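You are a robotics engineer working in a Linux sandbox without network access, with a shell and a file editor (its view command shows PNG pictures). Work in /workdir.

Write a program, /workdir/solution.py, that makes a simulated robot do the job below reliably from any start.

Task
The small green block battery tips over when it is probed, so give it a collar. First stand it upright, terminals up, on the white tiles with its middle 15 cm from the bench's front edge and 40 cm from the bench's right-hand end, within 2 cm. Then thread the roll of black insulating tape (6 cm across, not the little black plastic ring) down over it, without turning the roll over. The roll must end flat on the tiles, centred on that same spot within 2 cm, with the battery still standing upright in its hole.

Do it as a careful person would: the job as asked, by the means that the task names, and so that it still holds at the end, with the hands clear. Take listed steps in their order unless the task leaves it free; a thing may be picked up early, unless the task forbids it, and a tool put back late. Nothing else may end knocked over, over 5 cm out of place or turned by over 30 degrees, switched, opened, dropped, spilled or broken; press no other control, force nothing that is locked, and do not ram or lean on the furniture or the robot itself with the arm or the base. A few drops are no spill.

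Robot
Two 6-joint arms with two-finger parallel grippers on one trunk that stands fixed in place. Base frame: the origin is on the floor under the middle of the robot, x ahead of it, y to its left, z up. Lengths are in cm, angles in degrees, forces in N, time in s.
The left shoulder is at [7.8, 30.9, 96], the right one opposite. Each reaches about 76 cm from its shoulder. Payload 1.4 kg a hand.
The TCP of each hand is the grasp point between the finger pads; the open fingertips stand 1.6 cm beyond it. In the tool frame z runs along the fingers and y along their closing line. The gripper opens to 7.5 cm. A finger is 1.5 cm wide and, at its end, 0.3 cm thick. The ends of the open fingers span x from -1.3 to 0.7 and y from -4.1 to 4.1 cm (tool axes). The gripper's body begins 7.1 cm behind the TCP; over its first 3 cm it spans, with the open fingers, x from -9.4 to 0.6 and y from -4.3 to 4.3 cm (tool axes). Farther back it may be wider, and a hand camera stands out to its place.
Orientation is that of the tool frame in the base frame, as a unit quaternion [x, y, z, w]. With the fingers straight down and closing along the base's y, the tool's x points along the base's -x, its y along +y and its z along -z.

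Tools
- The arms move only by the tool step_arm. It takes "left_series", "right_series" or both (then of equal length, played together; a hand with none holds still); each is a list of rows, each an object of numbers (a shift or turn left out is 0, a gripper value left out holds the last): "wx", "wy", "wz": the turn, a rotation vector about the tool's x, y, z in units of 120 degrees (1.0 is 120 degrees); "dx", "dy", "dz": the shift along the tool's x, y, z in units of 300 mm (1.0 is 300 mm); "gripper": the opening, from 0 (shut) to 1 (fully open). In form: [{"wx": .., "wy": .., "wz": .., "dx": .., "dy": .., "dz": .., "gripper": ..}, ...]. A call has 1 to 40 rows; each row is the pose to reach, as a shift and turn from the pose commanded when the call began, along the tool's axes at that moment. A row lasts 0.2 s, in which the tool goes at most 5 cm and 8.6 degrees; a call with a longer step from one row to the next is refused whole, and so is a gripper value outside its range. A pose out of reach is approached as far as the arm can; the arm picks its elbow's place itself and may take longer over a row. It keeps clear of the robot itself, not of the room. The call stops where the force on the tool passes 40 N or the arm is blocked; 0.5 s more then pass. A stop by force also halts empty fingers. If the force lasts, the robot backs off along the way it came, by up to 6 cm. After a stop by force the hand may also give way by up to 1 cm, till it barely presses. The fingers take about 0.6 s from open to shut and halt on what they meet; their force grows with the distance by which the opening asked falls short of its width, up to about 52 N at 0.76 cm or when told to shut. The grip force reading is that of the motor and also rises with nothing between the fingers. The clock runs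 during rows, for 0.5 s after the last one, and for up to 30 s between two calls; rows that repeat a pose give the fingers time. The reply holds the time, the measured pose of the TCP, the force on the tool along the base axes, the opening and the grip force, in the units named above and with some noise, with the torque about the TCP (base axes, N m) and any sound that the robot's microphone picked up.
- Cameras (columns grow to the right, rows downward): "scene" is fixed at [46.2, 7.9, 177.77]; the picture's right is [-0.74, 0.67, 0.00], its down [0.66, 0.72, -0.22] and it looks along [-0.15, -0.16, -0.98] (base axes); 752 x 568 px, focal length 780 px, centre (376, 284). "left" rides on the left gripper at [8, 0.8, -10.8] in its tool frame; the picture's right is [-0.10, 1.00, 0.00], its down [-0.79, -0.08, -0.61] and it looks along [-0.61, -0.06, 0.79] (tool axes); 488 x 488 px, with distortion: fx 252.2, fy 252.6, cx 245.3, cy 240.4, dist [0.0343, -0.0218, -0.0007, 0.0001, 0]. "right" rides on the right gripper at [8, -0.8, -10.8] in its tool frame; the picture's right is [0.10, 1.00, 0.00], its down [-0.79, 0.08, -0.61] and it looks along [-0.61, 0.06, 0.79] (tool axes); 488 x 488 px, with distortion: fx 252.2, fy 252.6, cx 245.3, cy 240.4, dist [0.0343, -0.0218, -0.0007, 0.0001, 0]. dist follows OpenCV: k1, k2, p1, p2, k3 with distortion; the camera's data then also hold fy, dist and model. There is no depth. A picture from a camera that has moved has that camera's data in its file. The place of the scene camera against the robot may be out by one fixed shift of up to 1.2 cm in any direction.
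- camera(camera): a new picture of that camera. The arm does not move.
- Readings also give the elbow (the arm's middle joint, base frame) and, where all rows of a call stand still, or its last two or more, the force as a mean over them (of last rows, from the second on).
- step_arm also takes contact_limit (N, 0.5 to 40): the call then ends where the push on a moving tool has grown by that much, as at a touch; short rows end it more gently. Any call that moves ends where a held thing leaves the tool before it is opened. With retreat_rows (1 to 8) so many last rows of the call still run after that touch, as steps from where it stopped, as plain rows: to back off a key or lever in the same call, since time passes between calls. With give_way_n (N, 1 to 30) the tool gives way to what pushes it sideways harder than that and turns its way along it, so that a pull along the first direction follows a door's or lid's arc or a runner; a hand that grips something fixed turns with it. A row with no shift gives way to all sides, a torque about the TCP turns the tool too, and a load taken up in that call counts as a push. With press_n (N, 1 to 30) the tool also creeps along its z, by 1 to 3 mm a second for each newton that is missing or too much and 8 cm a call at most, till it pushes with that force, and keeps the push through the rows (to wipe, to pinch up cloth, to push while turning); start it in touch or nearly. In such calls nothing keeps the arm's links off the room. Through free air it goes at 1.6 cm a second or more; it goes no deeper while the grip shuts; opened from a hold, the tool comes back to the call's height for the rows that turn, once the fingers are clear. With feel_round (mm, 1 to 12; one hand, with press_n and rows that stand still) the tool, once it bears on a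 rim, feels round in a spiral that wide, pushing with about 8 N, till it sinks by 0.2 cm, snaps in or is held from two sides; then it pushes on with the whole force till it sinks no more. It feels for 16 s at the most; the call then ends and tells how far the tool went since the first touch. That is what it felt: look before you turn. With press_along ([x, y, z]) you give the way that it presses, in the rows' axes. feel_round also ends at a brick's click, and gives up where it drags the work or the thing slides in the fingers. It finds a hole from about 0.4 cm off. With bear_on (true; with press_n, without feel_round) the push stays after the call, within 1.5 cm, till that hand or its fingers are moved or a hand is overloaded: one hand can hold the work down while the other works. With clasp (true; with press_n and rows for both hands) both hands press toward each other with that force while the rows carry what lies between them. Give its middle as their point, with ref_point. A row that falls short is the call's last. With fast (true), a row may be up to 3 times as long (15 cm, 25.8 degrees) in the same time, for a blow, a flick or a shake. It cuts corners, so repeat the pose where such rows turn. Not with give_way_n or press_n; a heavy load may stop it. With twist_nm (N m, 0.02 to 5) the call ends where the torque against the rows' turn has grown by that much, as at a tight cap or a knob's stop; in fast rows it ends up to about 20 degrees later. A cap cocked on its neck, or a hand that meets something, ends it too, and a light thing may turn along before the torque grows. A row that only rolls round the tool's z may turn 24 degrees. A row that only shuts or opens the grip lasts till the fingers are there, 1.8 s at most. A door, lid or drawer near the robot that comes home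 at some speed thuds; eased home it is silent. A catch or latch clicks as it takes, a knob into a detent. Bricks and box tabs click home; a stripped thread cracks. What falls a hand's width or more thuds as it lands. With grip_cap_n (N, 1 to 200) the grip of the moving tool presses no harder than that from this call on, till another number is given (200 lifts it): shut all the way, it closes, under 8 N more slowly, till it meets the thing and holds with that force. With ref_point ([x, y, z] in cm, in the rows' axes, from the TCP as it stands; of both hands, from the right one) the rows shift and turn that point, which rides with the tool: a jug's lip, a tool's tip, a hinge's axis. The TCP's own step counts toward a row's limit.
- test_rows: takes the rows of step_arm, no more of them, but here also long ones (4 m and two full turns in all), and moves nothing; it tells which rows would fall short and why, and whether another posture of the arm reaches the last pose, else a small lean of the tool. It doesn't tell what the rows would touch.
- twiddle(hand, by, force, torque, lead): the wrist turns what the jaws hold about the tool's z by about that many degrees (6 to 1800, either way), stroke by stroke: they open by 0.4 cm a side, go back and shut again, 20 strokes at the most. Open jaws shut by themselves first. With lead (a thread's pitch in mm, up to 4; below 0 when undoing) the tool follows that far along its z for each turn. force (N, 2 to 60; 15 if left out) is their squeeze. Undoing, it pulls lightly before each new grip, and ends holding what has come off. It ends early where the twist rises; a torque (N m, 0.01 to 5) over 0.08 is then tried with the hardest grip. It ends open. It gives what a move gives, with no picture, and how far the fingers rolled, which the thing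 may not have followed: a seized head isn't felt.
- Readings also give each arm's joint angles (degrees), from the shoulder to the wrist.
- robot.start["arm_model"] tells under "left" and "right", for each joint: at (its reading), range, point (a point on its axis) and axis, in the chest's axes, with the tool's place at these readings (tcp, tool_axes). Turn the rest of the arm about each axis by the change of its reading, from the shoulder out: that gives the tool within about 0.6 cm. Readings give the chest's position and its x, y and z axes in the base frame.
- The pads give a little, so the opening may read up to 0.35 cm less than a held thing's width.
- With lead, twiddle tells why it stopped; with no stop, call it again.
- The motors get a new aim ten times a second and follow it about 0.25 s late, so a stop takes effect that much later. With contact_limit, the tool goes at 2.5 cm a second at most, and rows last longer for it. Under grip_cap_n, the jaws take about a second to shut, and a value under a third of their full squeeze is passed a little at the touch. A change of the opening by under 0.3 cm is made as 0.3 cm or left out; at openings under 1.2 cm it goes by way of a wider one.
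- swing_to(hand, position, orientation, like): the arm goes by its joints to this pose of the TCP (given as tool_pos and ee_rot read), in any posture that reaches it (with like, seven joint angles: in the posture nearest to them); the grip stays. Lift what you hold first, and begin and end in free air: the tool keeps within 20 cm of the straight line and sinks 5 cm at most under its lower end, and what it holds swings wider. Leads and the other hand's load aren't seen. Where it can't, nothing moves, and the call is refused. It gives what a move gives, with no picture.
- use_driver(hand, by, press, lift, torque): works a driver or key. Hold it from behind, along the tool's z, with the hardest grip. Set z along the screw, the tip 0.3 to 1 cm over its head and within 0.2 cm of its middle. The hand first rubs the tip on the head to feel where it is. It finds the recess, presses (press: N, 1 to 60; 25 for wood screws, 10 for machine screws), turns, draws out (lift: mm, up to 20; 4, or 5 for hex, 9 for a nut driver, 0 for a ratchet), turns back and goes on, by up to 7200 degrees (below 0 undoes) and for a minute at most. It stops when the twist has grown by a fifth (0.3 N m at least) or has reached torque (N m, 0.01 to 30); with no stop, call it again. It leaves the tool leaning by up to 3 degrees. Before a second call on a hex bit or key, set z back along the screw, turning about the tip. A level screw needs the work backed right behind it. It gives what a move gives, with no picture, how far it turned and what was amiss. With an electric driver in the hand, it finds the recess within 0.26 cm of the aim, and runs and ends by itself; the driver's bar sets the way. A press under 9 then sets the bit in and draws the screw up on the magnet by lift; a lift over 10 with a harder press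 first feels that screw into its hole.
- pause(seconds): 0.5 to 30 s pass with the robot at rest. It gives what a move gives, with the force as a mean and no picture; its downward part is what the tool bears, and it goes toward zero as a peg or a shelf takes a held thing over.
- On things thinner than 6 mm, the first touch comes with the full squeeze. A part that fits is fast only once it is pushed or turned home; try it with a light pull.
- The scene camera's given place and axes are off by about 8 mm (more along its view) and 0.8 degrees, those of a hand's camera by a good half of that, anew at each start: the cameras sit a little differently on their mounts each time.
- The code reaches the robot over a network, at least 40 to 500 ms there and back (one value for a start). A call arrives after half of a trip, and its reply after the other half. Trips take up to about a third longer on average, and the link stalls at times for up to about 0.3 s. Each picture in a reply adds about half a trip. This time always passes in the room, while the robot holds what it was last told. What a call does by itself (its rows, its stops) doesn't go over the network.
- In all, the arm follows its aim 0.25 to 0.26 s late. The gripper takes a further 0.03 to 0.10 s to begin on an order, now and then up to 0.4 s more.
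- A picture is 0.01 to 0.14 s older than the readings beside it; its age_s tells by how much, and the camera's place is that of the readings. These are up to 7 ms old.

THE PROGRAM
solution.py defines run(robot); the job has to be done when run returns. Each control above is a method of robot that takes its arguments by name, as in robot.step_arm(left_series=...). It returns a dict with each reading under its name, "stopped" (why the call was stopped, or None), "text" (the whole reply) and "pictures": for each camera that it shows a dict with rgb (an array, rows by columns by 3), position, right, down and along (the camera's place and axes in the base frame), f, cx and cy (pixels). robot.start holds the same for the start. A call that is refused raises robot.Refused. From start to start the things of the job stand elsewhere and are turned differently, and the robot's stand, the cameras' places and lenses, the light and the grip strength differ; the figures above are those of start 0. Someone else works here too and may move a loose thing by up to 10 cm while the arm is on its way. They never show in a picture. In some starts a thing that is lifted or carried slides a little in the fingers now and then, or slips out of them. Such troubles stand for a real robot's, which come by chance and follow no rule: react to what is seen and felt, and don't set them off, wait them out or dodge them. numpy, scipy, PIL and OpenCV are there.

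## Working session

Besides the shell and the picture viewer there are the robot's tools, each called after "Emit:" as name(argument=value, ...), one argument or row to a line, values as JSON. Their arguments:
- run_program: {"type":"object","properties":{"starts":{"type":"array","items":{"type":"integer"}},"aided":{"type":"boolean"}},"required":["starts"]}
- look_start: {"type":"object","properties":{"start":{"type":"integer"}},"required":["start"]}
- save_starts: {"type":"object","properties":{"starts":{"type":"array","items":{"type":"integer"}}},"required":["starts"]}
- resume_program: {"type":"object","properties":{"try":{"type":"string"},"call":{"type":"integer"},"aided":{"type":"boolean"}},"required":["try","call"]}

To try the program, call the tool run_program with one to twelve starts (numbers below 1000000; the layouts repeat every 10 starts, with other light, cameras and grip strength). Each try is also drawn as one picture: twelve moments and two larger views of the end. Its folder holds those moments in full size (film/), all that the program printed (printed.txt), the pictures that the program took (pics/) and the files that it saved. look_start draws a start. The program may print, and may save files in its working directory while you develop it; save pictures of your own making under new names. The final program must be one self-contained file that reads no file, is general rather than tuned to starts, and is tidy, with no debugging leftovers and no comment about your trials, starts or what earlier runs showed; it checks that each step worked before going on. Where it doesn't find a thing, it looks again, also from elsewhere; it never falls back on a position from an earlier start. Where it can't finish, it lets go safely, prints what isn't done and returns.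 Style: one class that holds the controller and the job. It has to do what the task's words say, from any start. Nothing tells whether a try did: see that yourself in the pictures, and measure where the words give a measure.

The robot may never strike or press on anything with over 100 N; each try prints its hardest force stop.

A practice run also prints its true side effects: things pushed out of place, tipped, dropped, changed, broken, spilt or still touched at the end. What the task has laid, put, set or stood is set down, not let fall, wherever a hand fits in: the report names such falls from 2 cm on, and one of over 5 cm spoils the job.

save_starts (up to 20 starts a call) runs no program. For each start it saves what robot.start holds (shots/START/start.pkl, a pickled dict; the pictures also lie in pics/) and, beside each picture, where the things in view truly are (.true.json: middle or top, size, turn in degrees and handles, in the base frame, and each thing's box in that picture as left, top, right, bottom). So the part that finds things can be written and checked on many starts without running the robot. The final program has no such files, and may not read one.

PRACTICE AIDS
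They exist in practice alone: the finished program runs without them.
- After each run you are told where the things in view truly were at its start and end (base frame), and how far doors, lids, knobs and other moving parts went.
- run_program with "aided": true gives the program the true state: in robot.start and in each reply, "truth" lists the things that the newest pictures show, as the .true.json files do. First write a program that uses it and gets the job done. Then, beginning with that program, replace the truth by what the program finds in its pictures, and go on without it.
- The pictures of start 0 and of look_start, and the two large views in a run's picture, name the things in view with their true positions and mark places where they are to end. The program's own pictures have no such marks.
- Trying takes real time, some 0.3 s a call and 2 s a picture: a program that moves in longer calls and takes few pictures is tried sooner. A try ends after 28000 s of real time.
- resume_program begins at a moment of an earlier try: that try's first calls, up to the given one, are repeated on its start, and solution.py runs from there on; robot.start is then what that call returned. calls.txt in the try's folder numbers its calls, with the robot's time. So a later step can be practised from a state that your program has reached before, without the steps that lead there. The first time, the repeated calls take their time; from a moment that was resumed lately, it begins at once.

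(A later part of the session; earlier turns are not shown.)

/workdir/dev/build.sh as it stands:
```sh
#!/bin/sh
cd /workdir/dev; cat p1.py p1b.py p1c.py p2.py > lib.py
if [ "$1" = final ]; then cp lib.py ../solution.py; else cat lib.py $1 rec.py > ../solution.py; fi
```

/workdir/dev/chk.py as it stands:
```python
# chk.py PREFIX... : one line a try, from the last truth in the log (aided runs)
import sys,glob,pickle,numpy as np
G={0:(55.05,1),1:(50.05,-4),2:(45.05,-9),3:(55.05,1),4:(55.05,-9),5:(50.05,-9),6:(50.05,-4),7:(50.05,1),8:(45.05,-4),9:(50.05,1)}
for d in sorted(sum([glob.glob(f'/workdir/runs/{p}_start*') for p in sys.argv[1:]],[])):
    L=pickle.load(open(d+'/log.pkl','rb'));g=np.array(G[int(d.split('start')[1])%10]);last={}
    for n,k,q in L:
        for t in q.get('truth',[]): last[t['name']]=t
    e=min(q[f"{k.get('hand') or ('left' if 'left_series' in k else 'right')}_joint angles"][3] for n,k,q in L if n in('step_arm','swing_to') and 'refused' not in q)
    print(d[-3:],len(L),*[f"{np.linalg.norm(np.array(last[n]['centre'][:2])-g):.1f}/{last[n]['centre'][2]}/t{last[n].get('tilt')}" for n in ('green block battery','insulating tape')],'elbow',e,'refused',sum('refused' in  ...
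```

Emit:
run_program(
  starts=[476,480,481,482,483,484,486,487,488,489,495,490],
  aided=true,
)

```text
start 476: the program ran to its end; ended at 148 s after 69 calls; force stops 0; side effects: none; picture: runs/016_start476/film.png
truly, at the start (base frame, cm): green block battery middle [45.4, 27.3, 82.0], turned -86.0 degrees; insulating tape middle [41.7, 9.0, 80.5], turned 104.0 degrees; black plastic ring middle [51.6, 31.7, 80.0], turned -90.0 degrees; black test probe middle [63.3, 5.1, 80.2], turned 91.0 degrees
truly, at the end (base frame, cm): green block battery middle [49.6, -4.1, 82.0], turned -121.0 degrees; tiled bench top [78.8, 30.5, 79.6], turned -90.0 degrees; insulating tape middle [49.6, -4.2, 80.5], turned 105.0 degrees; black plastic ring middle [51.6, 31.7, 80.0], turned -90.0 degrees; black test lead middle [63.8, -25.8, 79.9]; blue test lead middle [66.5, -26.3, 79.9]
truly, parts that move: multimeter range dial turns from -120 (shut) to 80 (open) degrees: 0 at the start, 0 to 0 on the way, 0 at the end; multimeter zero knob turns from -90 (shut) to 90 (open) degrees: -60 at the start, -60 to -60 on the way, -60 at the end
Done: the battery stands on its spot, with the roll flat around it.

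start 480: the program ran to its end; ended at 151 s after 76 calls; force stops 0; side effects: none; picture: runs/016_start480/film.png
truly, at the start (base frame, cm): green block battery middle [45.4, 1.9, 82.0], turned 59.0 degrees; tiled bench top [83.8, 35.5, 79.6], turned -90.0 degrees; insulating tape middle [43.2, -19.6, 80.5], turned -95.0 degrees; black plastic ring middle [56.6, 7.4, 80.0], turned -90.0 degrees
truly, at the end (base frame, cm): green block battery middle [54.7, 0.8, 82.0], turned 59.0 degrees; tiled bench top [83.8, 35.5, 79.6], turned -90.0 degrees; insulating tape middle [54.8, 0.9, 80.5], turned -99.0 degrees
truly, parts that move: multimeter range dial turns from -120 (shut) to 80 (open) degrees: 0 at the start, 0 to 0 on the way, 0 at the end; multimeter zero knob turns from -90 (shut) to 90 (open) degrees: -60 at the start, -60 to -60 on the way, -60 at the end
Done: the battery stands on its spot, with the roll flat around it.

start 481: the program ran to its end; ended at 174 s after 87 calls; force stops 0; side effects: none; picture: runs/016_start481/film.png
truly, at the start (base frame, cm): green block battery middle [43.3, 22.8, 82.0], turned -79.0 degrees; insulating tape middle [56.6, 4.9, 80.5], turned 99.0 degrees; black plastic ring middle [51.6, 29.6, 80.0], turned -90.0 degrees; black test probe middle [63.3, 5.1, 80.2], turned 91.0 degrees
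truly, at the end (base frame, cm): green block battery middle [49.5, -3.9, 82.0], turned -120.0 degrees; tiled bench top [78.8, 30.5, 79.6], turned -90.0 degrees; insulating tape middle [49.6, -3.9, 80.5], turned 97.0 degrees; black plastic ring middle [51.6, 29.6, 80.0], turned -90.0 degrees; black test lead middle [63.8, -25.8, 79.9]; blue test lead middle [66.5, -26.3, 79.9]
truly, parts that move: multimeter zero knob turns from -90 (shut) to 90 (open) degrees: -60 at the start, -60 to -60 on the way, -60 at the end; multimeter range dial turns from -120 (shut) to 80 (open) degrees: 0 at the start, 0 to 0 on the way, 0 at the end
Setback: the roll of tape is no longer as it was.
Done: the battery stands on its spot, with the roll flat around it.

start 482: the program ran to its end; ended at 155 s after 79 calls; force stops 0; side effects: none; picture: runs/016_start482/film.png
truly, at the start (base frame, cm): green block battery middle [40.5, 6.6, 82.0], turned -177.0 degrees; tiled bench top [73.8, 25.5, 79.6], turned -90.0 degrees; insulating tape middle [34.3, -8.2, 80.5], turned -59.0 degrees; black plastic ring middle [40.4, 12.0, 80.0], turned -90.0 degrees; black test lead middle [58.8, -30.8, 79.9]; black test probe middle [58.3, 0.1, 80.2], turned 91.0 degrees; soldering iron cord middle [62.3, 45.3, 80.5]; blue test lead middle [61.5, -31.3, 79.9]; red test probe middle [61.9, -1.4, 80.2], turned 87.0 degrees; blue rag middle [67.9, 43.0, 81.0], its own corners [[71.0, 49.2, 79.7], [79.5, 37.4, 81.7], [69.2, 40.5, 83.4], [57.6, 53.6, 80.0]], 27% lying open
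truly, at the end (base frame, cm): green block battery middle [44.7, -9.3, 82.0], turned 180.0 degrees; tiled bench top [73.8, 25.5, 79.6], turned -90.0 degrees; insulating tape middle [44.8, -9.4, 80.5], turned -59.0 degrees; black plastic ring middle [40.4, 12.0, 80.0], turned -90.0 degrees; black test lead middle [58.8, -30.8, 79.9]; blue test lead middle [61.5, -31.3, 79.9]; soldering iron cord middle [62.3, 45.3, 80.5]; blue rag middle [67.9, 43.0, 81.0], its own corners [[71.0, 49.2, 79.7], [79.5, 37.4, 81.7], [69.2, 40.5, 83.4], [57.6, 53.6, 80.0]], 27% lying open
truly, parts that move: multimeter range dial turns from -120 (shut) to 80 (open) degrees: 0 at the start, 0 to 0 on the way, 0 at the end; multimeter zero knob turns from -90 (shut) to 90 (open) degrees: -60 at the start, -60 to -60 on the way, -60 at the end
Done: the battery stands on its spot, with the roll flat around it.

start 483: the program ran to its end; ended at 150 s after 75 calls; force stops 0; side effects: none; picture: runs/016_start483/film.png
truly, at the start (base frame, cm): green block battery middle [42.6, 25.2, 82.0], turned -49.0 degrees; insulating tape middle [53.0, -13.5, 80.5], turned 96.0 degrees; black plastic ring middle [49.8, 22.0, 80.0], turned -90.0 degrees
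truly, at the end (base frame, cm): green block battery middle [54.5, 0.7, 82.0], turned -46.0 degrees; tiled bench top [83.8, 35.5, 79.6], turned -90.0 degrees; insulating tape middle [54.4, 0.7, 80.5], turned 96.0 degrees; black plastic ring middle [49.8, 22.0, 80.0], turned -90.0 degrees
truly, parts that move: multimeter range dial turns from -120 (shut) to 80 (open) degrees: 0 at the start, 0 to 0 on the way, 0 at the end; multimeter zero knob turns from -90 (shut) to 90 (open) degrees: -60 at the start, -60 to -60 on the way, -60 at the end; desoldering pump plunger slides from 0 (shut) to 85 (open) mm: -0 at the start, -0 to -0 on the way, -0 at the end
Done: the battery stands on its spot, with the roll flat around it.

start 484: the program ran to its end; ended at 161 s after 82 calls; force stops 0; side effects: none; picture: runs/016_start484/film.png
truly, at the start (base frame, cm): green block battery middle [51.9, 15.5, 82.0], turned -53.0 degrees; tiled bench top [83.8, 25.5, 79.6], turned -90.0 degrees; insulating tape middle [46.6, -4.1, 80.5], turned -75.0 degrees; black plastic ring middle [56.6, 22.6, 80.0], turned -90.0 degrees
truly, at the end (base frame, cm): green block battery middle [55.0, -9.5, 82.0], turned -46.0 degrees; tiled bench top [83.8, 25.5, 79.6], turned -90.0 degrees; insulating tape middle [55.1, -9.5, 80.5], turned -75.0 degrees; black plastic ring middle [56.6, 22.6, 80.0], turned -90.0 degrees
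truly, parts that move: multimeter range dial turns from -120 (shut) to 80 (open) degrees: 0 at the start, 0 to 0 on the way, 0 at the end
Done: the battery stands on its spot, with the roll flat around it.

start 486: the program ran to its end; ended at 167 s after 83 calls; force stops 0; side effects: none; picture: runs/016_start486/film.png
truly, at the start (base frame, cm): green block battery middle [45.4, 27.3, 82.0], turned -86.0 degrees; insulating tape middle [41.7, 9.0, 80.5], turned 104.0 degrees; black plastic ring middle [51.6, 31.7, 80.0], turned -90.0 degrees; black test probe middle [63.3, 5.1, 80.2], turned 91.0 degrees; red test probe middle [66.9, 3.6, 80.2], turned 87.0 degrees
truly, at the end (base frame, cm): green block battery middle [49.4, -4.0, 82.0], turned -106.0 degrees; tiled bench top [78.8, 30.5, 79.6], turned -90.0 degrees; insulating tape middle [49.5, -4.1, 80.5], turned 108.0 degrees; black plastic ring middle [51.6, 31.7, 80.0], turned -90.0 degrees; black test lead middle [63.8, -25.8, 79.9]; blue test lead middle [66.5, -26.3, 79.9]
truly, parts that move: multimeter range dial turns from -120 (shut) to 80 (open) degrees: 0 at the start, 0 to 0 on the way, 0 at the end; multimeter zero knob turns from -90 (shut) to 90 (open) degrees: -60 at the start, -60 to -60 on the way, -60 at the end
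Setback: the roll of tape is no longer as it was.
Done: the battery stands on its spot, with the roll flat around it.

start 487: the program ran to its end; ended at 139 s after 74 calls; force stops 0; side effects: none; picture: runs/016_start487/film.png
truly, at the start (base frame, cm): green block battery middle [56.0, 4.5, 82.0], turned 17.0 degrees; tiled bench top [78.8, 35.5, 79.6], turned -90.0 degrees; insulating tape middle [54.6, -11.6, 80.5], turned 153.0 degrees; black plastic ring middle [51.6, 16.0, 80.0], turned -90.0 degrees; black test lead middle [63.8, -20.8, 79.9]; black test probe middle [63.3, 10.1, 80.2], turned 91.0 degrees; blue test lead middle [66.5, -21.3, 79.9]
truly, at the end (base frame, cm): green block battery middle [49.8, 0.6, 82.0], turned 33.0 degrees; tiled bench top [78.8, 35.5, 79.6], turned -90.0 degrees; insulating tape middle [49.8, 0.8, 80.5], turned 153.0 degrees; black plastic ring middle [51.6, 16.0, 80.0], turned -90.0 degrees; black test lead middle [63.8, -20.8, 79.9]
truly, parts that move: multimeter range dial turns from -120 (shut) to 80 (open) degrees: 0 at the start, 0 to 0 on the way, 0 at the end; multimeter zero knob turns from -90 (shut) to 90 (open) degrees: -60 at the start, -60 to -60 on the way, -60 at the end; multimeter needle turns from -3 (shut) to 96 (open) degrees: -0 at the start, -0 to -0 on the way, -0 at the end; desoldering pump plunger slides from 0 (shut) to 85 (open) mm: -0 at the start, -0 to -0 on the way, -0 at the end
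Done: the battery stands on its spot, with the roll flat around it.

start 488: the program ran to its end; ended at 162 s after 82 calls; force stops 0; side effects: none; picture: runs/016_start488/film.png
truly, at the start (base frame, cm): green block battery middle [32.9, 2.8, 82.0], turned -7.0 degrees; tiled bench top [73.8, 30.5, 79.6], turned -90.0 degrees; insulating tape middle [39.6, -11.1, 80.5], turned 120.0 degrees; black plastic ring middle [51.4, 17.0, 80.0], turned -90.0 degrees; black test lead middle [58.8, -25.8, 79.9]; blue test lead middle [61.5, -26.3, 79.9]; black test probe middle [58.3, 5.1, 80.2], turned 91.0 degrees; red test probe middle [61.9, 3.6, 80.2], turned 87.0 degrees
truly, at the end (base frame, cm): green block battery middle [44.7, -4.1, 82.0], turned -15.0 degrees; tiled bench top [73.8, 30.5, 79.6], turned -90.0 degrees; insulating tape middle [44.8, -4.0, 80.5], turned 118.0 degrees; black plastic ring middle [51.4, 17.0, 80.0], turned -90.0 degrees; black test lead middle [58.8, -25.8, 79.9]; blue test lead middle [61.5, -26.3, 79.9]; soldering iron cord middle [62.3, 50.3, 80.5]
truly, parts that move: multimeter range dial turns from -120 (shut) to 80 (open) degrees: 0 at the start, 0 to 0 on the way, 0 at the end; multimeter zero knob turns from -90 (shut) to 90 (open) degrees: -60 at the start, -60 to -60 on the way, -60 at the end
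Setback: the roll of tape is no longer as it was.
Done: the battery stands on its spot, with the roll flat around it.

start 489: the program ran to its end; ended at 182 s after 84 calls; force stops 0; side effects: none; picture: runs/016_start489/film.png
truly, at the start (base frame, cm): green block battery middle [45.2, 32.5, 82.0], turned 127.0 degrees; tiled bench top [78.8, 35.5, 79.6], turned -90.0 degrees; insulating tape middle [44.2, 9.0, 80.5], turned 102.0 degrees; black plastic ring middle [51.6, 36.5, 80.0], turned -90.0 degrees; black test probe middle [63.3, 10.1, 80.2], turned 91.0 degrees; red test probe middle [66.9, 8.6, 80.2], turned 87.0 degrees
truly, at the end (base frame, cm): green block battery middle [49.7, 1.1, 82.0], turned 135.0 degrees; tiled bench top [78.8, 35.5, 79.6], turned -90.0 degrees; insulating tape middle [49.7, 1.1, 80.5], turned 102.0 degrees; black plastic ring middle [51.6, 36.5, 80.0], turned -90.0 degrees; black test lead middle [63.8, -20.8, 79.9]
truly, parts that move: multimeter range dial turns from -120 (shut) to 80 (open) degrees: 0 at the start, 0 to 0 on the way, 0 at the end
Done: the battery stands on its spot, with the roll flat around it.

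start 495: the program ran to its end; ended at 183 s after 83 calls; force stops 0; side effects: none; picture: runs/016_start495/film.png
truly, at the start (base frame, cm): green block battery middle [51.4, 10.5, 82.0], turned -84.0 degrees; tiled bench top [78.8, 25.5, 79.6], turned -90.0 degrees; insulating tape middle [45.2, 6.8, 80.5], turned 72.0 degrees; black plastic ring middle [51.6, 30.3, 80.0], turned -90.0 degrees; black test probe middle [63.3, 0.1, 80.2], turned 91.0 degrees; black test lead middle [63.8, -30.8, 79.9]; red test probe middle [66.9, -1.4, 80.2], turned 87.0 degrees
truly, at the end (base frame, cm): green block battery middle [49.6, -9.2, 82.0], turned -121.0 degrees; tiled bench top [78.8, 25.5, 79.6], turned -90.0 degrees; insulating tape middle [49.7, -9.2, 80.5], turned 72.0 degrees; black plastic ring middle [51.6, 30.3, 80.0], turned -90.0 degrees; black test lead middle [63.8, -30.8, 79.9]; blue test lead middle [66.5, -31.3, 79.9]
truly, parts that move: multimeter range dial turns from -120 (shut) to 80 (open) degrees: 0 at the start, 0 to 0 on the way, 0 at the end; multimeter zero knob turns from -90 (shut) to 90 (open) degrees: -60 at the start, -60 to -60 on the way, -60 at the end
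Done: the battery stands on its spot, with the roll flat around it.

start 490: the program ran to its end; ended at 167 s after 81 calls; force stops 0; side effects: none; picture: runs/016_start490/film.png
truly, at the start (base frame, cm): green block battery middle [45.4, 1.9, 82.0], turned 59.0 degrees; tiled bench top [83.8, 35.5, 79.6], turned -90.0 degrees; insulating tape middle [43.2, -19.6, 80.5], turned -95.0 degrees; black plastic ring middle [56.6, 7.4, 80.0], turned -90.0 degrees; black test lead middle [68.8, -20.8, 79.9]
truly, at the end (base frame, cm): green block battery middle [54.9, 0.8, 82.0], turned 60.0 degrees; tiled bench top [83.8, 35.5, 79.6], turned -90.0 degrees; insulating tape middle [54.9, 0.9, 80.5], turned -96.0 degrees; black plastic ring middle [56.6, 7.4, 80.0], turned -90.0 degrees
truly, parts that move: multimeter range dial turns from -120 (shut) to 80 (open) degrees: 0 at the start, 0 to 0 on the way, 0 at the end; multimeter zero knob turns from -90 (shut) to 90 (open) degrees: -60 at the start, -60 to -60 on the way, -60 at the end
Done: the battery stands on its spot, with the roll flat around it.
```

```bash
cd /workdir/dev; python chk.py 016; python audit.py 016
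```

```text
476 70 0.5/82.0/t0 0.5/80.5/t0 elbow 43.7 refused 0 bench ['[13]']
480 77 0.4/82.0/t0 0.3/80.5/t0 elbow 45.3 refused 0 bench ['[18]']
481 88 0.6/82.0/t0 0.5/80.5/t0 elbow 45.6 refused 0 bench ['[13]']
482 80 0.5/82.0/t0 0.5/80.5/t0 elbow 43.6 refused 0 bench ['[13]']
483 76 0.6/82.0/t0 0.7/80.5/t0 elbow 46.1 refused 0 bench ['[13]']
484 83 0.5/82.0/t0 0.5/80.5/t0 elbow 46.2 refused 0 bench ['[13]']
486 84 0.6/82.0/t0 0.6/80.5/t0 elbow 51.7 refused 0 bench ['[13]']
487 75 0.5/82.0/t0 0.3/80.5/t0 elbow 45.1 refused 0 bench ['[13]']
488 83 0.4/82.0/t0 0.2/80.5/t0 elbow 45.6 refused 0 bench ['[13]']
489 85 0.4/82.0/t0 0.4/80.5/t0 elbow 47.0 refused 0 bench ['[13]']
490 82 0.2/82.0/t0 0.2/80.5/t0 elbow 57.1 refused 0 bench ['[13]']
495 84 0.5/82.0/t0 0.4/80.5/t0 elbow 45.9 refused 0 bench ['[13]']
476 70 [ 0.1 -0.2 -0.2] [] []
480 77 [-0.   0.2 -0.1] [] []
481 88 [-0.1  0.1  0.1] ['43:R moved 6.7'] []
482 80 [ 0.1  0.  -0.4] [] []
483 76 [ 0.1  0.  -0.1] ['27:B slid 1.5@2.3'] []
484 83 [ 0.2  0.1 -0.1] [] ['17:R[ 0.  -0.7  0.1]', '20:R[ 0.  -0.6  0.1]', '22:R[ 0.  -0.8  0.1]', '25:R[ 0.1 -0.8  0.1]', '27:R[ 0.1 -0.8  0.1]', '29:R[ 0.1 -0.8  0.1]', '31:R[ 0.1 -0.8  0.1]', '33:R[ 0.1 -0.8  0.1]']
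486 84 [ 0.1 -0.3 -0.1] ['41:R moved 7.1'] []
487 75 [-0.1 -0.6  0.1] ['30:B slid 2.2@2.3', '53:R slid 0.9@5.5'] []
488 83 [ 0.1 -0.2 -0.2] ['43:R moved 9.3'] []
489 85 [ 0.  -0.  -0.2] [] []
490 82 [-0.2  0.2  0.1] ['53:R slid 0.7@5.9'] []
495 84 [ 0.1 -0.1 -0.4] ['28:B slid 1.2@2.3'] []
```

```bash
cd /workdir/dev; ./build.sh final; cd ..; python - <<'E'
import ast,re,collections
src=open('solution.py').read();t=ast.parse(src)
names=collections.Counter(re.findall(r'[A-Za-z_]\w*',src))
defs=[n.name for n in ast.walk(t) if isinstance(n,(ast.FunctionDef,ast.ClassDef))]+[x.id for n in t.body if isinstance(n,ast.Assign) for x in n.targets if isinstance(x,ast.Name)]
print('unused',[d for d in defs if names[d]<2])
for f in ast.walk(t):
    if isinstance(f,ast.FunctionDef):
        st={n.id for n in ast.walk(f) if isinstance(n,ast.Name) and isinstance(n.ctx,ast.Store)}|{a.arg for a in f.args.args}
        ld={n.id for n in ast.walk(f) if isinstance(n,ast.Name) and isinstance(n.ctx,ast.Load)}
        if st-ld-{'_','self'}: print(f.name,st-ld)
print(len(src.splitlines()),max(map(len,src.splitlines())),[n.name for n in t.body if isinstance(n,ast.ClassDef)])
print(re.findall(r'.*(?:open\(|pickle|truth|trial|debug|TODO|start \d).*',src))
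E
grep -n "#" solution.py | grep -v -- "-----" | cut -c1-150; sed -n 1,50p solution.py
```

```text
unused ['__init__']
1358 120 ['CollarJob']
[]
17:SPOT_TOLERANCE = 1.6    # leaves room for the error in measuring
20:BATTERY_HALF = np.array([1.325, 0.87, 2.27])    # the green body; z points to the terminals
29:FINGERTIPS = np.array([[0.6, -3.95, 1.6], [0.6, 3.95, 1.6]])    # as the hand's camera sees them
34:HOVER_HEIGHT = 9.5    # of the fingertips
38:MOST_REPEATS = 5    # of one and the same setback in a row
42:# How far each joint trails its command, going up and going down, and how much play it has that no weight takes up.
45:LEAST_BEND = np.radians(34)    # of the elbow: a straighter arm reads its own friction as a large force
47:# Which hand looks at which place in front of the robot, in the order in which they are tried.
243:    sharpness = 3 * np.percentile(np.hypot(*np.gradient(view.image[..., 0])), 99.8)    # blur makes lines fainter
358:# A thing is a list of convex parts: their points, a test of the colours on both sides
359:# of the outline, and the sign of the step in brightness on the way out.
391:    slope = sign * (colours[:, 5:-3, 0] ** 2 - colours[:, 3:-5, 0] ** 2)    # squared: light, not grey levels
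728:                offset = yawed(137 * step)[:2, 0] * step / 3    # of the lookouts, so that a new search has new views
931:        if thing is self.battery and thing.last is not None:    # it may have fallen any way
1007:                outward = (pose @ load)[0, 2]    # a lying battery is best stood up with its terminals towards the robot
1198:            patches = cv2.connectedComponents(self.clutter.astype(np.uint8))[1]    # it may have been taken for clutter
1216:        for pitches in ((0,), (-12, 12, -24, 24)):    # a turn is hard to see, and is assumed only if no slide fits
"""Stand the block battery on its spot on the bench and lower the roll of tape over it.

The arms' own readings are some degrees off, so every picture is first matched to
the joints between the bench's tiles. That gives the true place of the camera, and
of the hand that carries it. Battery and roll are then measured by fitting their
outlines, on the bench and in the hand. Lengths are in cm, poses are 4 x 4 matrices.
"""
import itertools
from types import SimpleNamespace

import cv2
import numpy as np
from scipy.spatial.transform import Rotation

SPOT_FROM_FRONT = 15.0
SPOT_FROM_END = 40.0
SPOT_TOLERANCE = 1.6    # leaves room for the error in measuring
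TILE = 23.2

BATTERY_HALF = np.array([1.325, 0.87, 2.27])    # the green body; z points to the terminals
BATTERY_ROUNDING = 0.18
TERMINAL_HEIGHT = 0.3
ROLL_RADIUS = 3.11
ROLL_HALF_HEIGHT = 0.95
CORE_RADIUS = 2.03

HANDS = ("left", "right")
FULL_OPENING = 7.5
FINGERTIPS = np.array([[0.6, -3.95, 1.6], [0.6, 3.95, 1.6]])    # as the hand's camera sees them
FINGER_END = np.array([[0.7, 0, 1.6], [-0.8, 0, 1.6], [-1.3, 0, 0.6]])
PAD = np.array([0.0, 0.0, 0.9])
GRIP_FORCE = 30.0
CARRY_HEIGHT = 1.4
HOVER_HEIGHT = 9.5    # of the fingertips
SWAY_TIME = 1.2
UP = np.array([0.0, 0.0, 1.0])
MOST_STEPS = 20
MOST_REPEATS = 5    # of one and the same setback in a row
ROW_KEYS = ("wx", "wy", "wz", "dx", "dy", "dz")
ROW_UNITS = np.repeat([np.radians(120), 30.0], 3)

# How far each joint trails its command, going up and going down, and how much play it has that no weight takes up.
JOINT_LAG = np.radians([[0.32, 0.65, 0.45, 0.4, 0.28, 0.25], [-0.32, -1.0, -0.55, -0.45, -0.28, -0.25]])
JOINT_PLAY = np.radians([0.13, 0, 0, 0, 0, 0])
LEAST_BEND = np.radians(34)    # of the elbow: a straighter arm reads its own friction as a large force

# Which hand looks at which place in front of the robot, in the order in which they are tried.
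LOOKOUTS = [("left", (47, 22)), ("right", (40, -41)), ("right", (38, -32)), ("right", (47, -10)), ("left", (42, 2)),
            ("right", (33, -50)), ("right", (56, -26)), ("left", (56, 14)), ("left", (40, 44))]
```

Emit:
run_program(
  starts=[600,601,602,603,604,605,606,607,608,609],
)

```text
start 600: the program ran to its end; ended at 231 s after 108 calls; force stops 0; side effects: none; picture: runs/017_start600/film.png
truly, at the start (base frame, cm): green block battery middle [45.4, 1.9, 82.0], turned 59.0 degrees; tiled bench top [83.8, 35.5, 79.6], turned -90.0 degrees; insulating tape middle [43.2, -19.6, 80.5], turned -95.0 degrees; black plastic ring middle [56.6, 7.4, 80.0], turned -90.0 degrees
truly, at the end (base frame, cm): green block battery middle [54.7, 0.9, 82.0], turned 61.0 degrees; tiled bench top [83.8, 35.5, 79.6], turned -90.0 degrees; insulating tape middle [54.6, 0.9, 80.5], turned -86.0 degrees; black plastic ring middle [56.6, 7.4, 80.0], turned -90.0 degrees
truly, parts that move: multimeter range dial turns from -120 (shut) to 80 (open) degrees: 0 at the start, 0 to 0 on the way, 0 at the end; multimeter zero knob turns from -90 (shut) to 90 (open) degrees: -60 at the start, -60 to -60 on the way, -60 at the end
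Setback: the roll of tape is no longer as it was.
Done: the battery stands on its spot, with the roll flat around it.

start 601: the program ran to its end; ended at 166 s after 80 calls; force stops 0; side effects: none; picture: runs/017_start601/film.png
truly, at the start (base frame, cm): green block battery middle [43.3, 22.8, 82.0], turned -79.0 degrees; insulating tape middle [56.6, 4.9, 80.5], turned 99.0 degrees; black plastic ring middle [51.6, 29.6, 80.0], turned -90.0 degrees; black test probe middle [63.3, 5.1, 80.2], turned 91.0 degrees; red test probe middle [66.9, 3.6, 80.2], turned 87.0 degrees
truly, at the end (base frame, cm): green block battery middle [49.8, -4.3, 82.0], turned -120.0 degrees; tiled bench top [78.8, 30.5, 79.6], turned -90.0 degrees; insulating tape middle [50.0, -4.3, 80.5], turned 99.0 degrees; black plastic ring middle [51.6, 29.6, 80.0], turned -90.0 degrees; black test lead middle [63.8, -25.8, 79.9]; blue test lead middle [66.5, -26.3, 79.9]
truly, parts that move: multimeter zero knob turns from -90 (shut) to 90 (open) degrees: -60 at the start, -60 to -60 on the way, -60 at the end; multimeter range dial turns from -120 (shut) to 80 (open) degrees: 0 at the start, 0 to 0 on the way, 0 at the end
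Done: the battery stands on its spot, with the roll flat around it.

start 602: the program ran to its end; ended at 149 s after 69 calls; force stops 0; side effects: none; picture: runs/017_start602/film.png
truly, at the start (base frame, cm): green block battery middle [40.5, 6.6, 82.0], turned -177.0 degrees; insulating tape middle [34.3, -8.2, 80.5], turned -59.0 degrees; black plastic ring middle [40.4, 12.0, 80.0], turned -90.0 degrees; black test probe middle [58.3, 0.1, 80.2], turned 91.0 degrees; black test lead middle [58.8, -30.8, 79.9]; red test probe middle [61.9, -1.4, 80.2], turned 87.0 degrees; blue test lead middle [61.5, -31.3, 79.9]
truly, at the end (base frame, cm): green block battery middle [44.8, -9.0, 82.0], turned 150.0 degrees; tiled bench top [73.8, 25.5, 79.6], turned -90.0 degrees; insulating tape middle [44.7, -9.0, 80.5], turned -58.0 degrees; black plastic ring middle [40.4, 12.0, 80.0], turned -90.0 degrees; black test lead middle [58.8, -30.8, 79.9]; blue test lead middle [61.5, -31.3, 79.9]; soldering iron cord middle [62.3, 45.3, 80.5]; blue rag middle [67.9, 43.0, 81.0], its own corners [[71.0, 49.2, 79.7], [79.5, 37.4, 81.7], [69.2, 40.5, 83.4], [57.6, 53.6, 80.0]], 27% lying open
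truly, parts that move: multimeter range dial turns from -120 (shut) to 80 (open) degrees: 0 at the start, 0 to 0 on the way, 0 at the end; multimeter zero knob turns from -90 (shut) to 90 (open) degrees: -60 at the start, -60 to -60 on the way, -60 at the end
Done: the battery stands on its spot, with the roll flat around it.

start 603: the program ran to its end; ended at 179 s after 90 calls; force stops 0; side effects: none; picture: runs/017_start603/film.png
truly, at the start (base frame, cm): green block battery middle [42.6, 25.2, 82.0], turned -49.0 degrees; insulating tape middle [53.0, -13.5, 80.5], turned 96.0 degrees; black plastic ring middle [49.8, 22.0, 80.0], turned -90.0 degrees
truly, at the end (base frame, cm): green block battery middle [54.6, 1.0, 82.0], turned -45.0 degrees; tiled bench top [83.8, 35.5, 79.6], turned -90.0 degrees; insulating tape middle [54.7, 1.0, 80.5], turned 97.0 degrees; black plastic ring middle [49.8, 22.0, 80.0], turned -90.0 degrees
truly, parts that move: multimeter range dial turns from -120 (shut) to 80 (open) degrees: 0 at the start, 0 to 0 on the way, 0 at the end; multimeter zero knob turns from -90 (shut) to 90 (open) degrees: -60 at the start, -60 to -60 on the way, -60 at the end; desoldering pump plunger slides from 0 (shut) to 85 (open) mm: -0 at the start, -0 to -0 on the way, -0 at the end; red long-nose pliers handle turns from 0 (shut) to 18 (open) degrees: 18 at the start, 18 to 18 on the way, 18 at the end
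Setback: the roll of tape is no longer as it was.
Done: the battery stands on its spot, with the roll flat around it.

start 604: the program ran to its end; ended at 184 s after 76 calls; force stops 0; side effects: none; picture: runs/017_start604/film.png
truly, at the start (base frame, cm): green block battery middle [51.9, 15.5, 82.0], turned -53.0 degrees; insulating tape middle [46.6, -4.1, 80.5], turned -75.0 degrees; black plastic ring middle [56.6, 22.6, 80.0], turned -90.0 degrees
truly, at the end (base frame, cm): green block battery middle [54.6, -9.2, 82.0], turned -60.0 degrees; tiled bench top [83.8, 25.5, 79.6], turned -90.0 degrees; insulating tape middle [54.7, -9.1, 80.5], turned -75.0 degrees; black plastic ring middle [56.6, 22.6, 80.0], turned -90.0 degrees
truly, parts that move: multimeter range dial turns from -120 (shut) to 80 (open) degrees: 0 at the start, 0 to 0 on the way, 0 at the end
Done: the battery stands on its spot, with the roll flat around it.

start 605: the program ran to its end; ended at 195 s after 100 calls; force stops 0; side effects: tape tipped; picture: runs/017_start605/film.png
truly, at the start (base frame, cm): green block battery middle [51.4, 10.5, 82.0], turned -84.0 degrees; insulating tape middle [45.2, 6.8, 80.5], turned 72.0 degrees; black plastic ring middle [51.6, 30.3, 80.0], turned -90.0 degrees; black test probe middle [63.3, 0.1, 80.2], turned 91.0 degrees
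truly, at the end (base frame, cm): 
truly, parts that move: multimeter range dial turns from -120 (shut) to 80 (open) degrees: 0 at the start, 0 to 0 on the way, 0 at the end; multimeter zero knob turns from -90 (shut) to 90 (open) degrees: -60 at the start, -60 to -60 on the way, -60 at the end
Setback: the roll of tape is no longer as it was.
Setback: the right arm was stopped: stopped in row 21 (right hand): the held thing left the tool; the commanded pose is now the measured one.
Setback: the roll of tape has slipped out of the fingers.
Done: the battery stands on its spot, with the roll flat around it.

start 606: the program ran to its end; ended at 171 s after 78 calls; force stops 0; side effects: none; picture: runs/017_start606/film.png
truly, at the start (base frame, cm): green block battery middle [45.4, 27.3, 82.0], turned -86.0 degrees; tiled bench top [78.8, 30.5, 79.6], turned -90.0 degrees; insulating tape middle [41.7, 9.0, 80.5], turned 104.0 degrees; black plastic ring middle [51.6, 31.7, 80.0], turned -90.0 degrees; black test probe middle [63.3, 5.1, 80.2], turned 91.0 degrees
truly, at the end (base frame, cm): green block battery middle [49.7, -4.1, 82.0], turned -105.0 degrees; tiled bench top [78.8, 30.5, 79.6], turned -90.0 degrees; insulating tape middle [49.8, -4.2, 80.5], turned 134.0 degrees; black plastic ring middle [51.6, 31.7, 80.0], turned -90.0 degrees; black test lead middle [63.8, -25.8, 79.9]; blue test lead middle [66.5, -26.3, 79.9]
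truly, parts that move: multimeter range dial turns from -120 (shut) to 80 (open) degrees: 0 at the start, 0 to 0 on the way, 0 at the end; multimeter zero knob turns from -90 (shut) to 90 (open) degrees: -60 at the start, -60 to -60 on the way, -60 at the end
Setback: the roll of tape is no longer as it was.
Done: the battery stands on its spot, with the roll flat around it.

start 607: the program ran to its end; ended at 135 s after 76 calls; force stops 0; side effects: none; picture: runs/017_start607/film.png
truly, at the start (base frame, cm): green block battery middle [56.0, 4.5, 82.0], turned 17.0 degrees; tiled bench top [78.8, 35.5, 79.6], turned -90.0 degrees; insulating tape middle [54.6, -11.6, 80.5], turned 153.0 degrees; black plastic ring middle [51.6, 16.0, 80.0], turned -90.0 degrees; black test lead middle [63.8, -20.8, 79.9]; blue test lead middle [66.5, -21.3, 79.9]; black test probe middle [63.3, 10.1, 80.2], turned 91.0 degrees
truly, at the end (base frame, cm): green block battery middle [49.8, 0.8, 82.0], turned 44.0 degrees; insulating tape middle [49.8, 0.8, 80.5], turned 153.0 degrees; black plastic ring middle [51.6, 16.0, 80.0], turned -90.0 degrees; black test lead middle [63.8, -20.8, 79.9]
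truly, parts that move: multimeter range dial turns from -120 (shut) to 80 (open) degrees: 0 at the start, 0 to 0 on the way, 0 at the end; multimeter zero knob turns from -90 (shut) to 90 (open) degrees: -60 at the start, -60 to -60 on the way, -60 at the end; desoldering pump plunger slides from 0 (shut) to 85 (open) mm: -0 at the start, -0 to -0 on the way, -0 at the end
Done: the battery stands on its spot, with the roll flat around it.

start 608: the program ran to its end; ended at 147 s after 68 calls; force stops 0; side effects: none; picture: runs/017_start608/film.png
truly, at the start (base frame, cm): green block battery middle [32.9, 2.8, 82.0], turned -7.0 degrees; tiled bench top [73.8, 30.5, 79.6], turned -90.0 degrees; insulating tape middle [39.6, -11.1, 80.5], turned 120.0 degrees; black plastic ring middle [51.4, 17.0, 80.0], turned -90.0 degrees; black test lead middle [58.8, -25.8, 79.9]; black test probe middle [58.3, 5.1, 80.2], turned 91.0 degrees; blue test lead middle [61.5, -26.3, 79.9]; red test probe middle [61.9, 3.6, 80.2], turned 87.0 degrees
truly, at the end (base frame, cm): green block battery middle [45.2, -4.1, 82.0], turned -15.0 degrees; tiled bench top [73.8, 30.5, 79.6], turned -90.0 degrees; insulating tape middle [45.2, -4.1, 80.5], turned 120.0 degrees; black plastic ring middle [51.4, 17.0, 80.0], turned -90.0 degrees; black test lead middle [58.8, -25.8, 79.9]; blue test lead middle [61.5, -26.3, 79.9]; soldering iron cord middle [62.3, 50.3, 80.5]
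truly, parts that move: multimeter range dial turns from -120 (shut) to 80 (open) degrees: 0 at the start, 0 to 0 on the way, 0 at the end; multimeter zero knob turns from -90 (shut) to 90 (open) degrees: -60 at the start, -60 to -60 on the way, -60 at the end; multimeter needle turns from -3 (shut) to 96 (open) degrees: -0 at the start, -0 to -0 on the way, -0 at the end
Done: the battery stands on its spot, with the roll flat around it.

start 609: the program ran to its end; ended at 145 s after 73 calls; force stops 0; side effects: none; picture: runs/017_start609/film.png
truly, at the start (base frame, cm): green block battery middle [45.2, 32.5, 82.0], turned 127.0 degrees; insulating tape middle [44.2, 9.0, 80.5], turned 102.0 degrees; black plastic ring middle [51.6, 36.5, 80.0], turned -90.0 degrees; black test probe middle [63.3, 10.1, 80.2], turned 91.0 degrees; black test lead middle [63.8, -20.8, 79.9]
truly, at the end (base frame, cm): green block battery middle [49.5, 1.1, 82.0], turned 135.0 degrees; insulating tape middle [49.4, 1.2, 80.5], turned 102.0 degrees; black plastic ring middle [51.6, 36.5, 80.0], turned -90.0 degrees; black test lead middle [63.8, -20.8, 79.9]
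truly, parts that move: multimeter range dial turns from -120 (shut) to 80 (open) degrees: 0 at the start, 0 to 0 on the way, 0 at the end
Done: the battery stands on its spot, with the roll flat around it.
```

```bash
cd /workdir; ls runs/017_start605 runs/017_start605/film runs/017_start605/pics; cat runs/017_start605/printed.txt; cat runs/017_start605/calls.txt
```

```text
runs/017_start605:
calls.txt
film
film.png
pics
printed.txt
solution.py

runs/017_start605/film:
00_0s.png
01_12s.png
02_34s.png
03_57s.png
04_67s.png
05_84s.png
06_95s.png
07_110s.png
08_130s.png
09_161s.png
10_179s.png
11_195s.png

runs/017_start605/pics:
000_left.json
000_left.png
000_right.json
000_right.png
000_scene.json
000_scene.png
003_left.json
003_left.png
007_right.json
007_right.png
010_right.json
010_right.png
014_right.json
014_right.png
020_left.json
020_left.png
024_left.json
024_left.png
027_left.json
027_left.png
032_left.json
032_left.png
035_left.json
035_left.png
038_left.json
038_left.png
041_left.json
041_left.png
046_left.json
046_left.png
052_right.json
052_right.png
057_right.json
057_right.png
062_right.json
062_right.png
066_right.json
066_right.png
070_right.json
070_right.png
072_right.json
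072_right.png
076_right.json
076_right.png
083_right.json
083_right.png
087_right.json
087_right.png
090_right.json
090_right.png
093_right.json
093_right.png
096_right.json
096_right.png
099_right.json
099_right.png
101_right.json
101_right.png
107_right.json
107_right.png
109_right.json
109_right.png
112_right.json
112_right.png
114_right.json
114_right.png
116_right.json
116_right.png
121_right.json
121_right.png
Setback: the roll of tape is no longer as it was.
Setback: the right arm was stopped: stopped in row 21 (right hand): the held thing left the tool; the commanded pose is now the measured one.
Setback: the roll of tape has slipped out of the fingers.
Done: the battery stands on its spot, with the roll flat around it.
1 1.9 s swing_to
2 3.6 s pause
3 3.7 s camera
4 5.5 s swing_to
5 7.2 s pause
6 7.3 s camera
7 8.5 s swing_to
8 10.3 s pause
9 10.3 s camera
10 11.8 s swing_to
11 13.6 s pause
12 13.6 s camera
13 28.1 s swing_to
14 29.9 s pause
15 30.9 s swing_to
16 32.7 s pause
17 32.8 s camera
18 34.4 s step_arm
19 37.4 s step_arm
20 37.5 s camera
21 40.7 s step_arm
22 40.8 s camera
23 42.9 s step_arm
24 45.1 s step_arm
25 47.9 s step_arm
26 48.0 s camera
27 56.7 s step_arm
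28 56.8 s camera
29 59.5 s step_arm
30 61.7 s step_arm
31 61.8 s camera
32 64.7 s step_arm
33 64.8 s camera
34 67.0 s step_arm
35 70.7 s step_arm
36 71.8 s step_arm
37 71.9 s camera
38 79.0 s swing_to
39 80.8 s pause
40 82.2 s swing_to
41 84.0 s pause
42 84.1 s camera
43 85.4 s step_arm
44 89.4 s step_arm
45 89.5 s camera
46 91.3 s step_arm
47 94.9 s step_arm
48 95.9 s step_arm
49 96.0 s camera
50 102.2 s swing_to
51 104.0 s pause
52 104.0 s camera
53 105.6 s step_arm
54 109.6 s step_arm
55 109.7 s camera
56 112.5 s step_arm
57 112.6 s camera
58 114.5 s step_arm
59 117.3 s step_arm
60 117.4 s camera
61 122.8 s step_arm
62 129.7 s step_arm
63 131.4 s step_arm
64 134.7 s step_arm
65 136.1 s step_arm
66 136.1 s camera
67 141.7 s swing_to
68 143.5 s pause
69 143.6 s camera
70 144.9 s step_arm
71 148.6 s step_arm
72 148.6 s camera
73 151.2 s step_arm
74 151.2 s camera
75 153.1 s step_arm
76 155.9 s step_arm
77 155.9 s camera
78 160.5 s step_arm
79 160.6 s camera
80 163.6 s step_arm
81 163.7 s camera
82 166.8 s step_arm
83 169.2 s step_arm
84 171.6 s step_arm
85 173.2 s step_arm
86 173.2 s camera
87 176.5 s step_arm
88 176.6 s camera
89 179.3 s step_arm
90 179.4 s camera
91 181.9 s step_arm
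92 182.0 s camera
93 184.7 s step_arm
94 184.8 s camera
95 186.7 s step_arm
96 190.5 s step_arm
97 191.5 s step_arm
98 191.6 s camera
99 193.2 s swing_to
100 195.0 s pause
```

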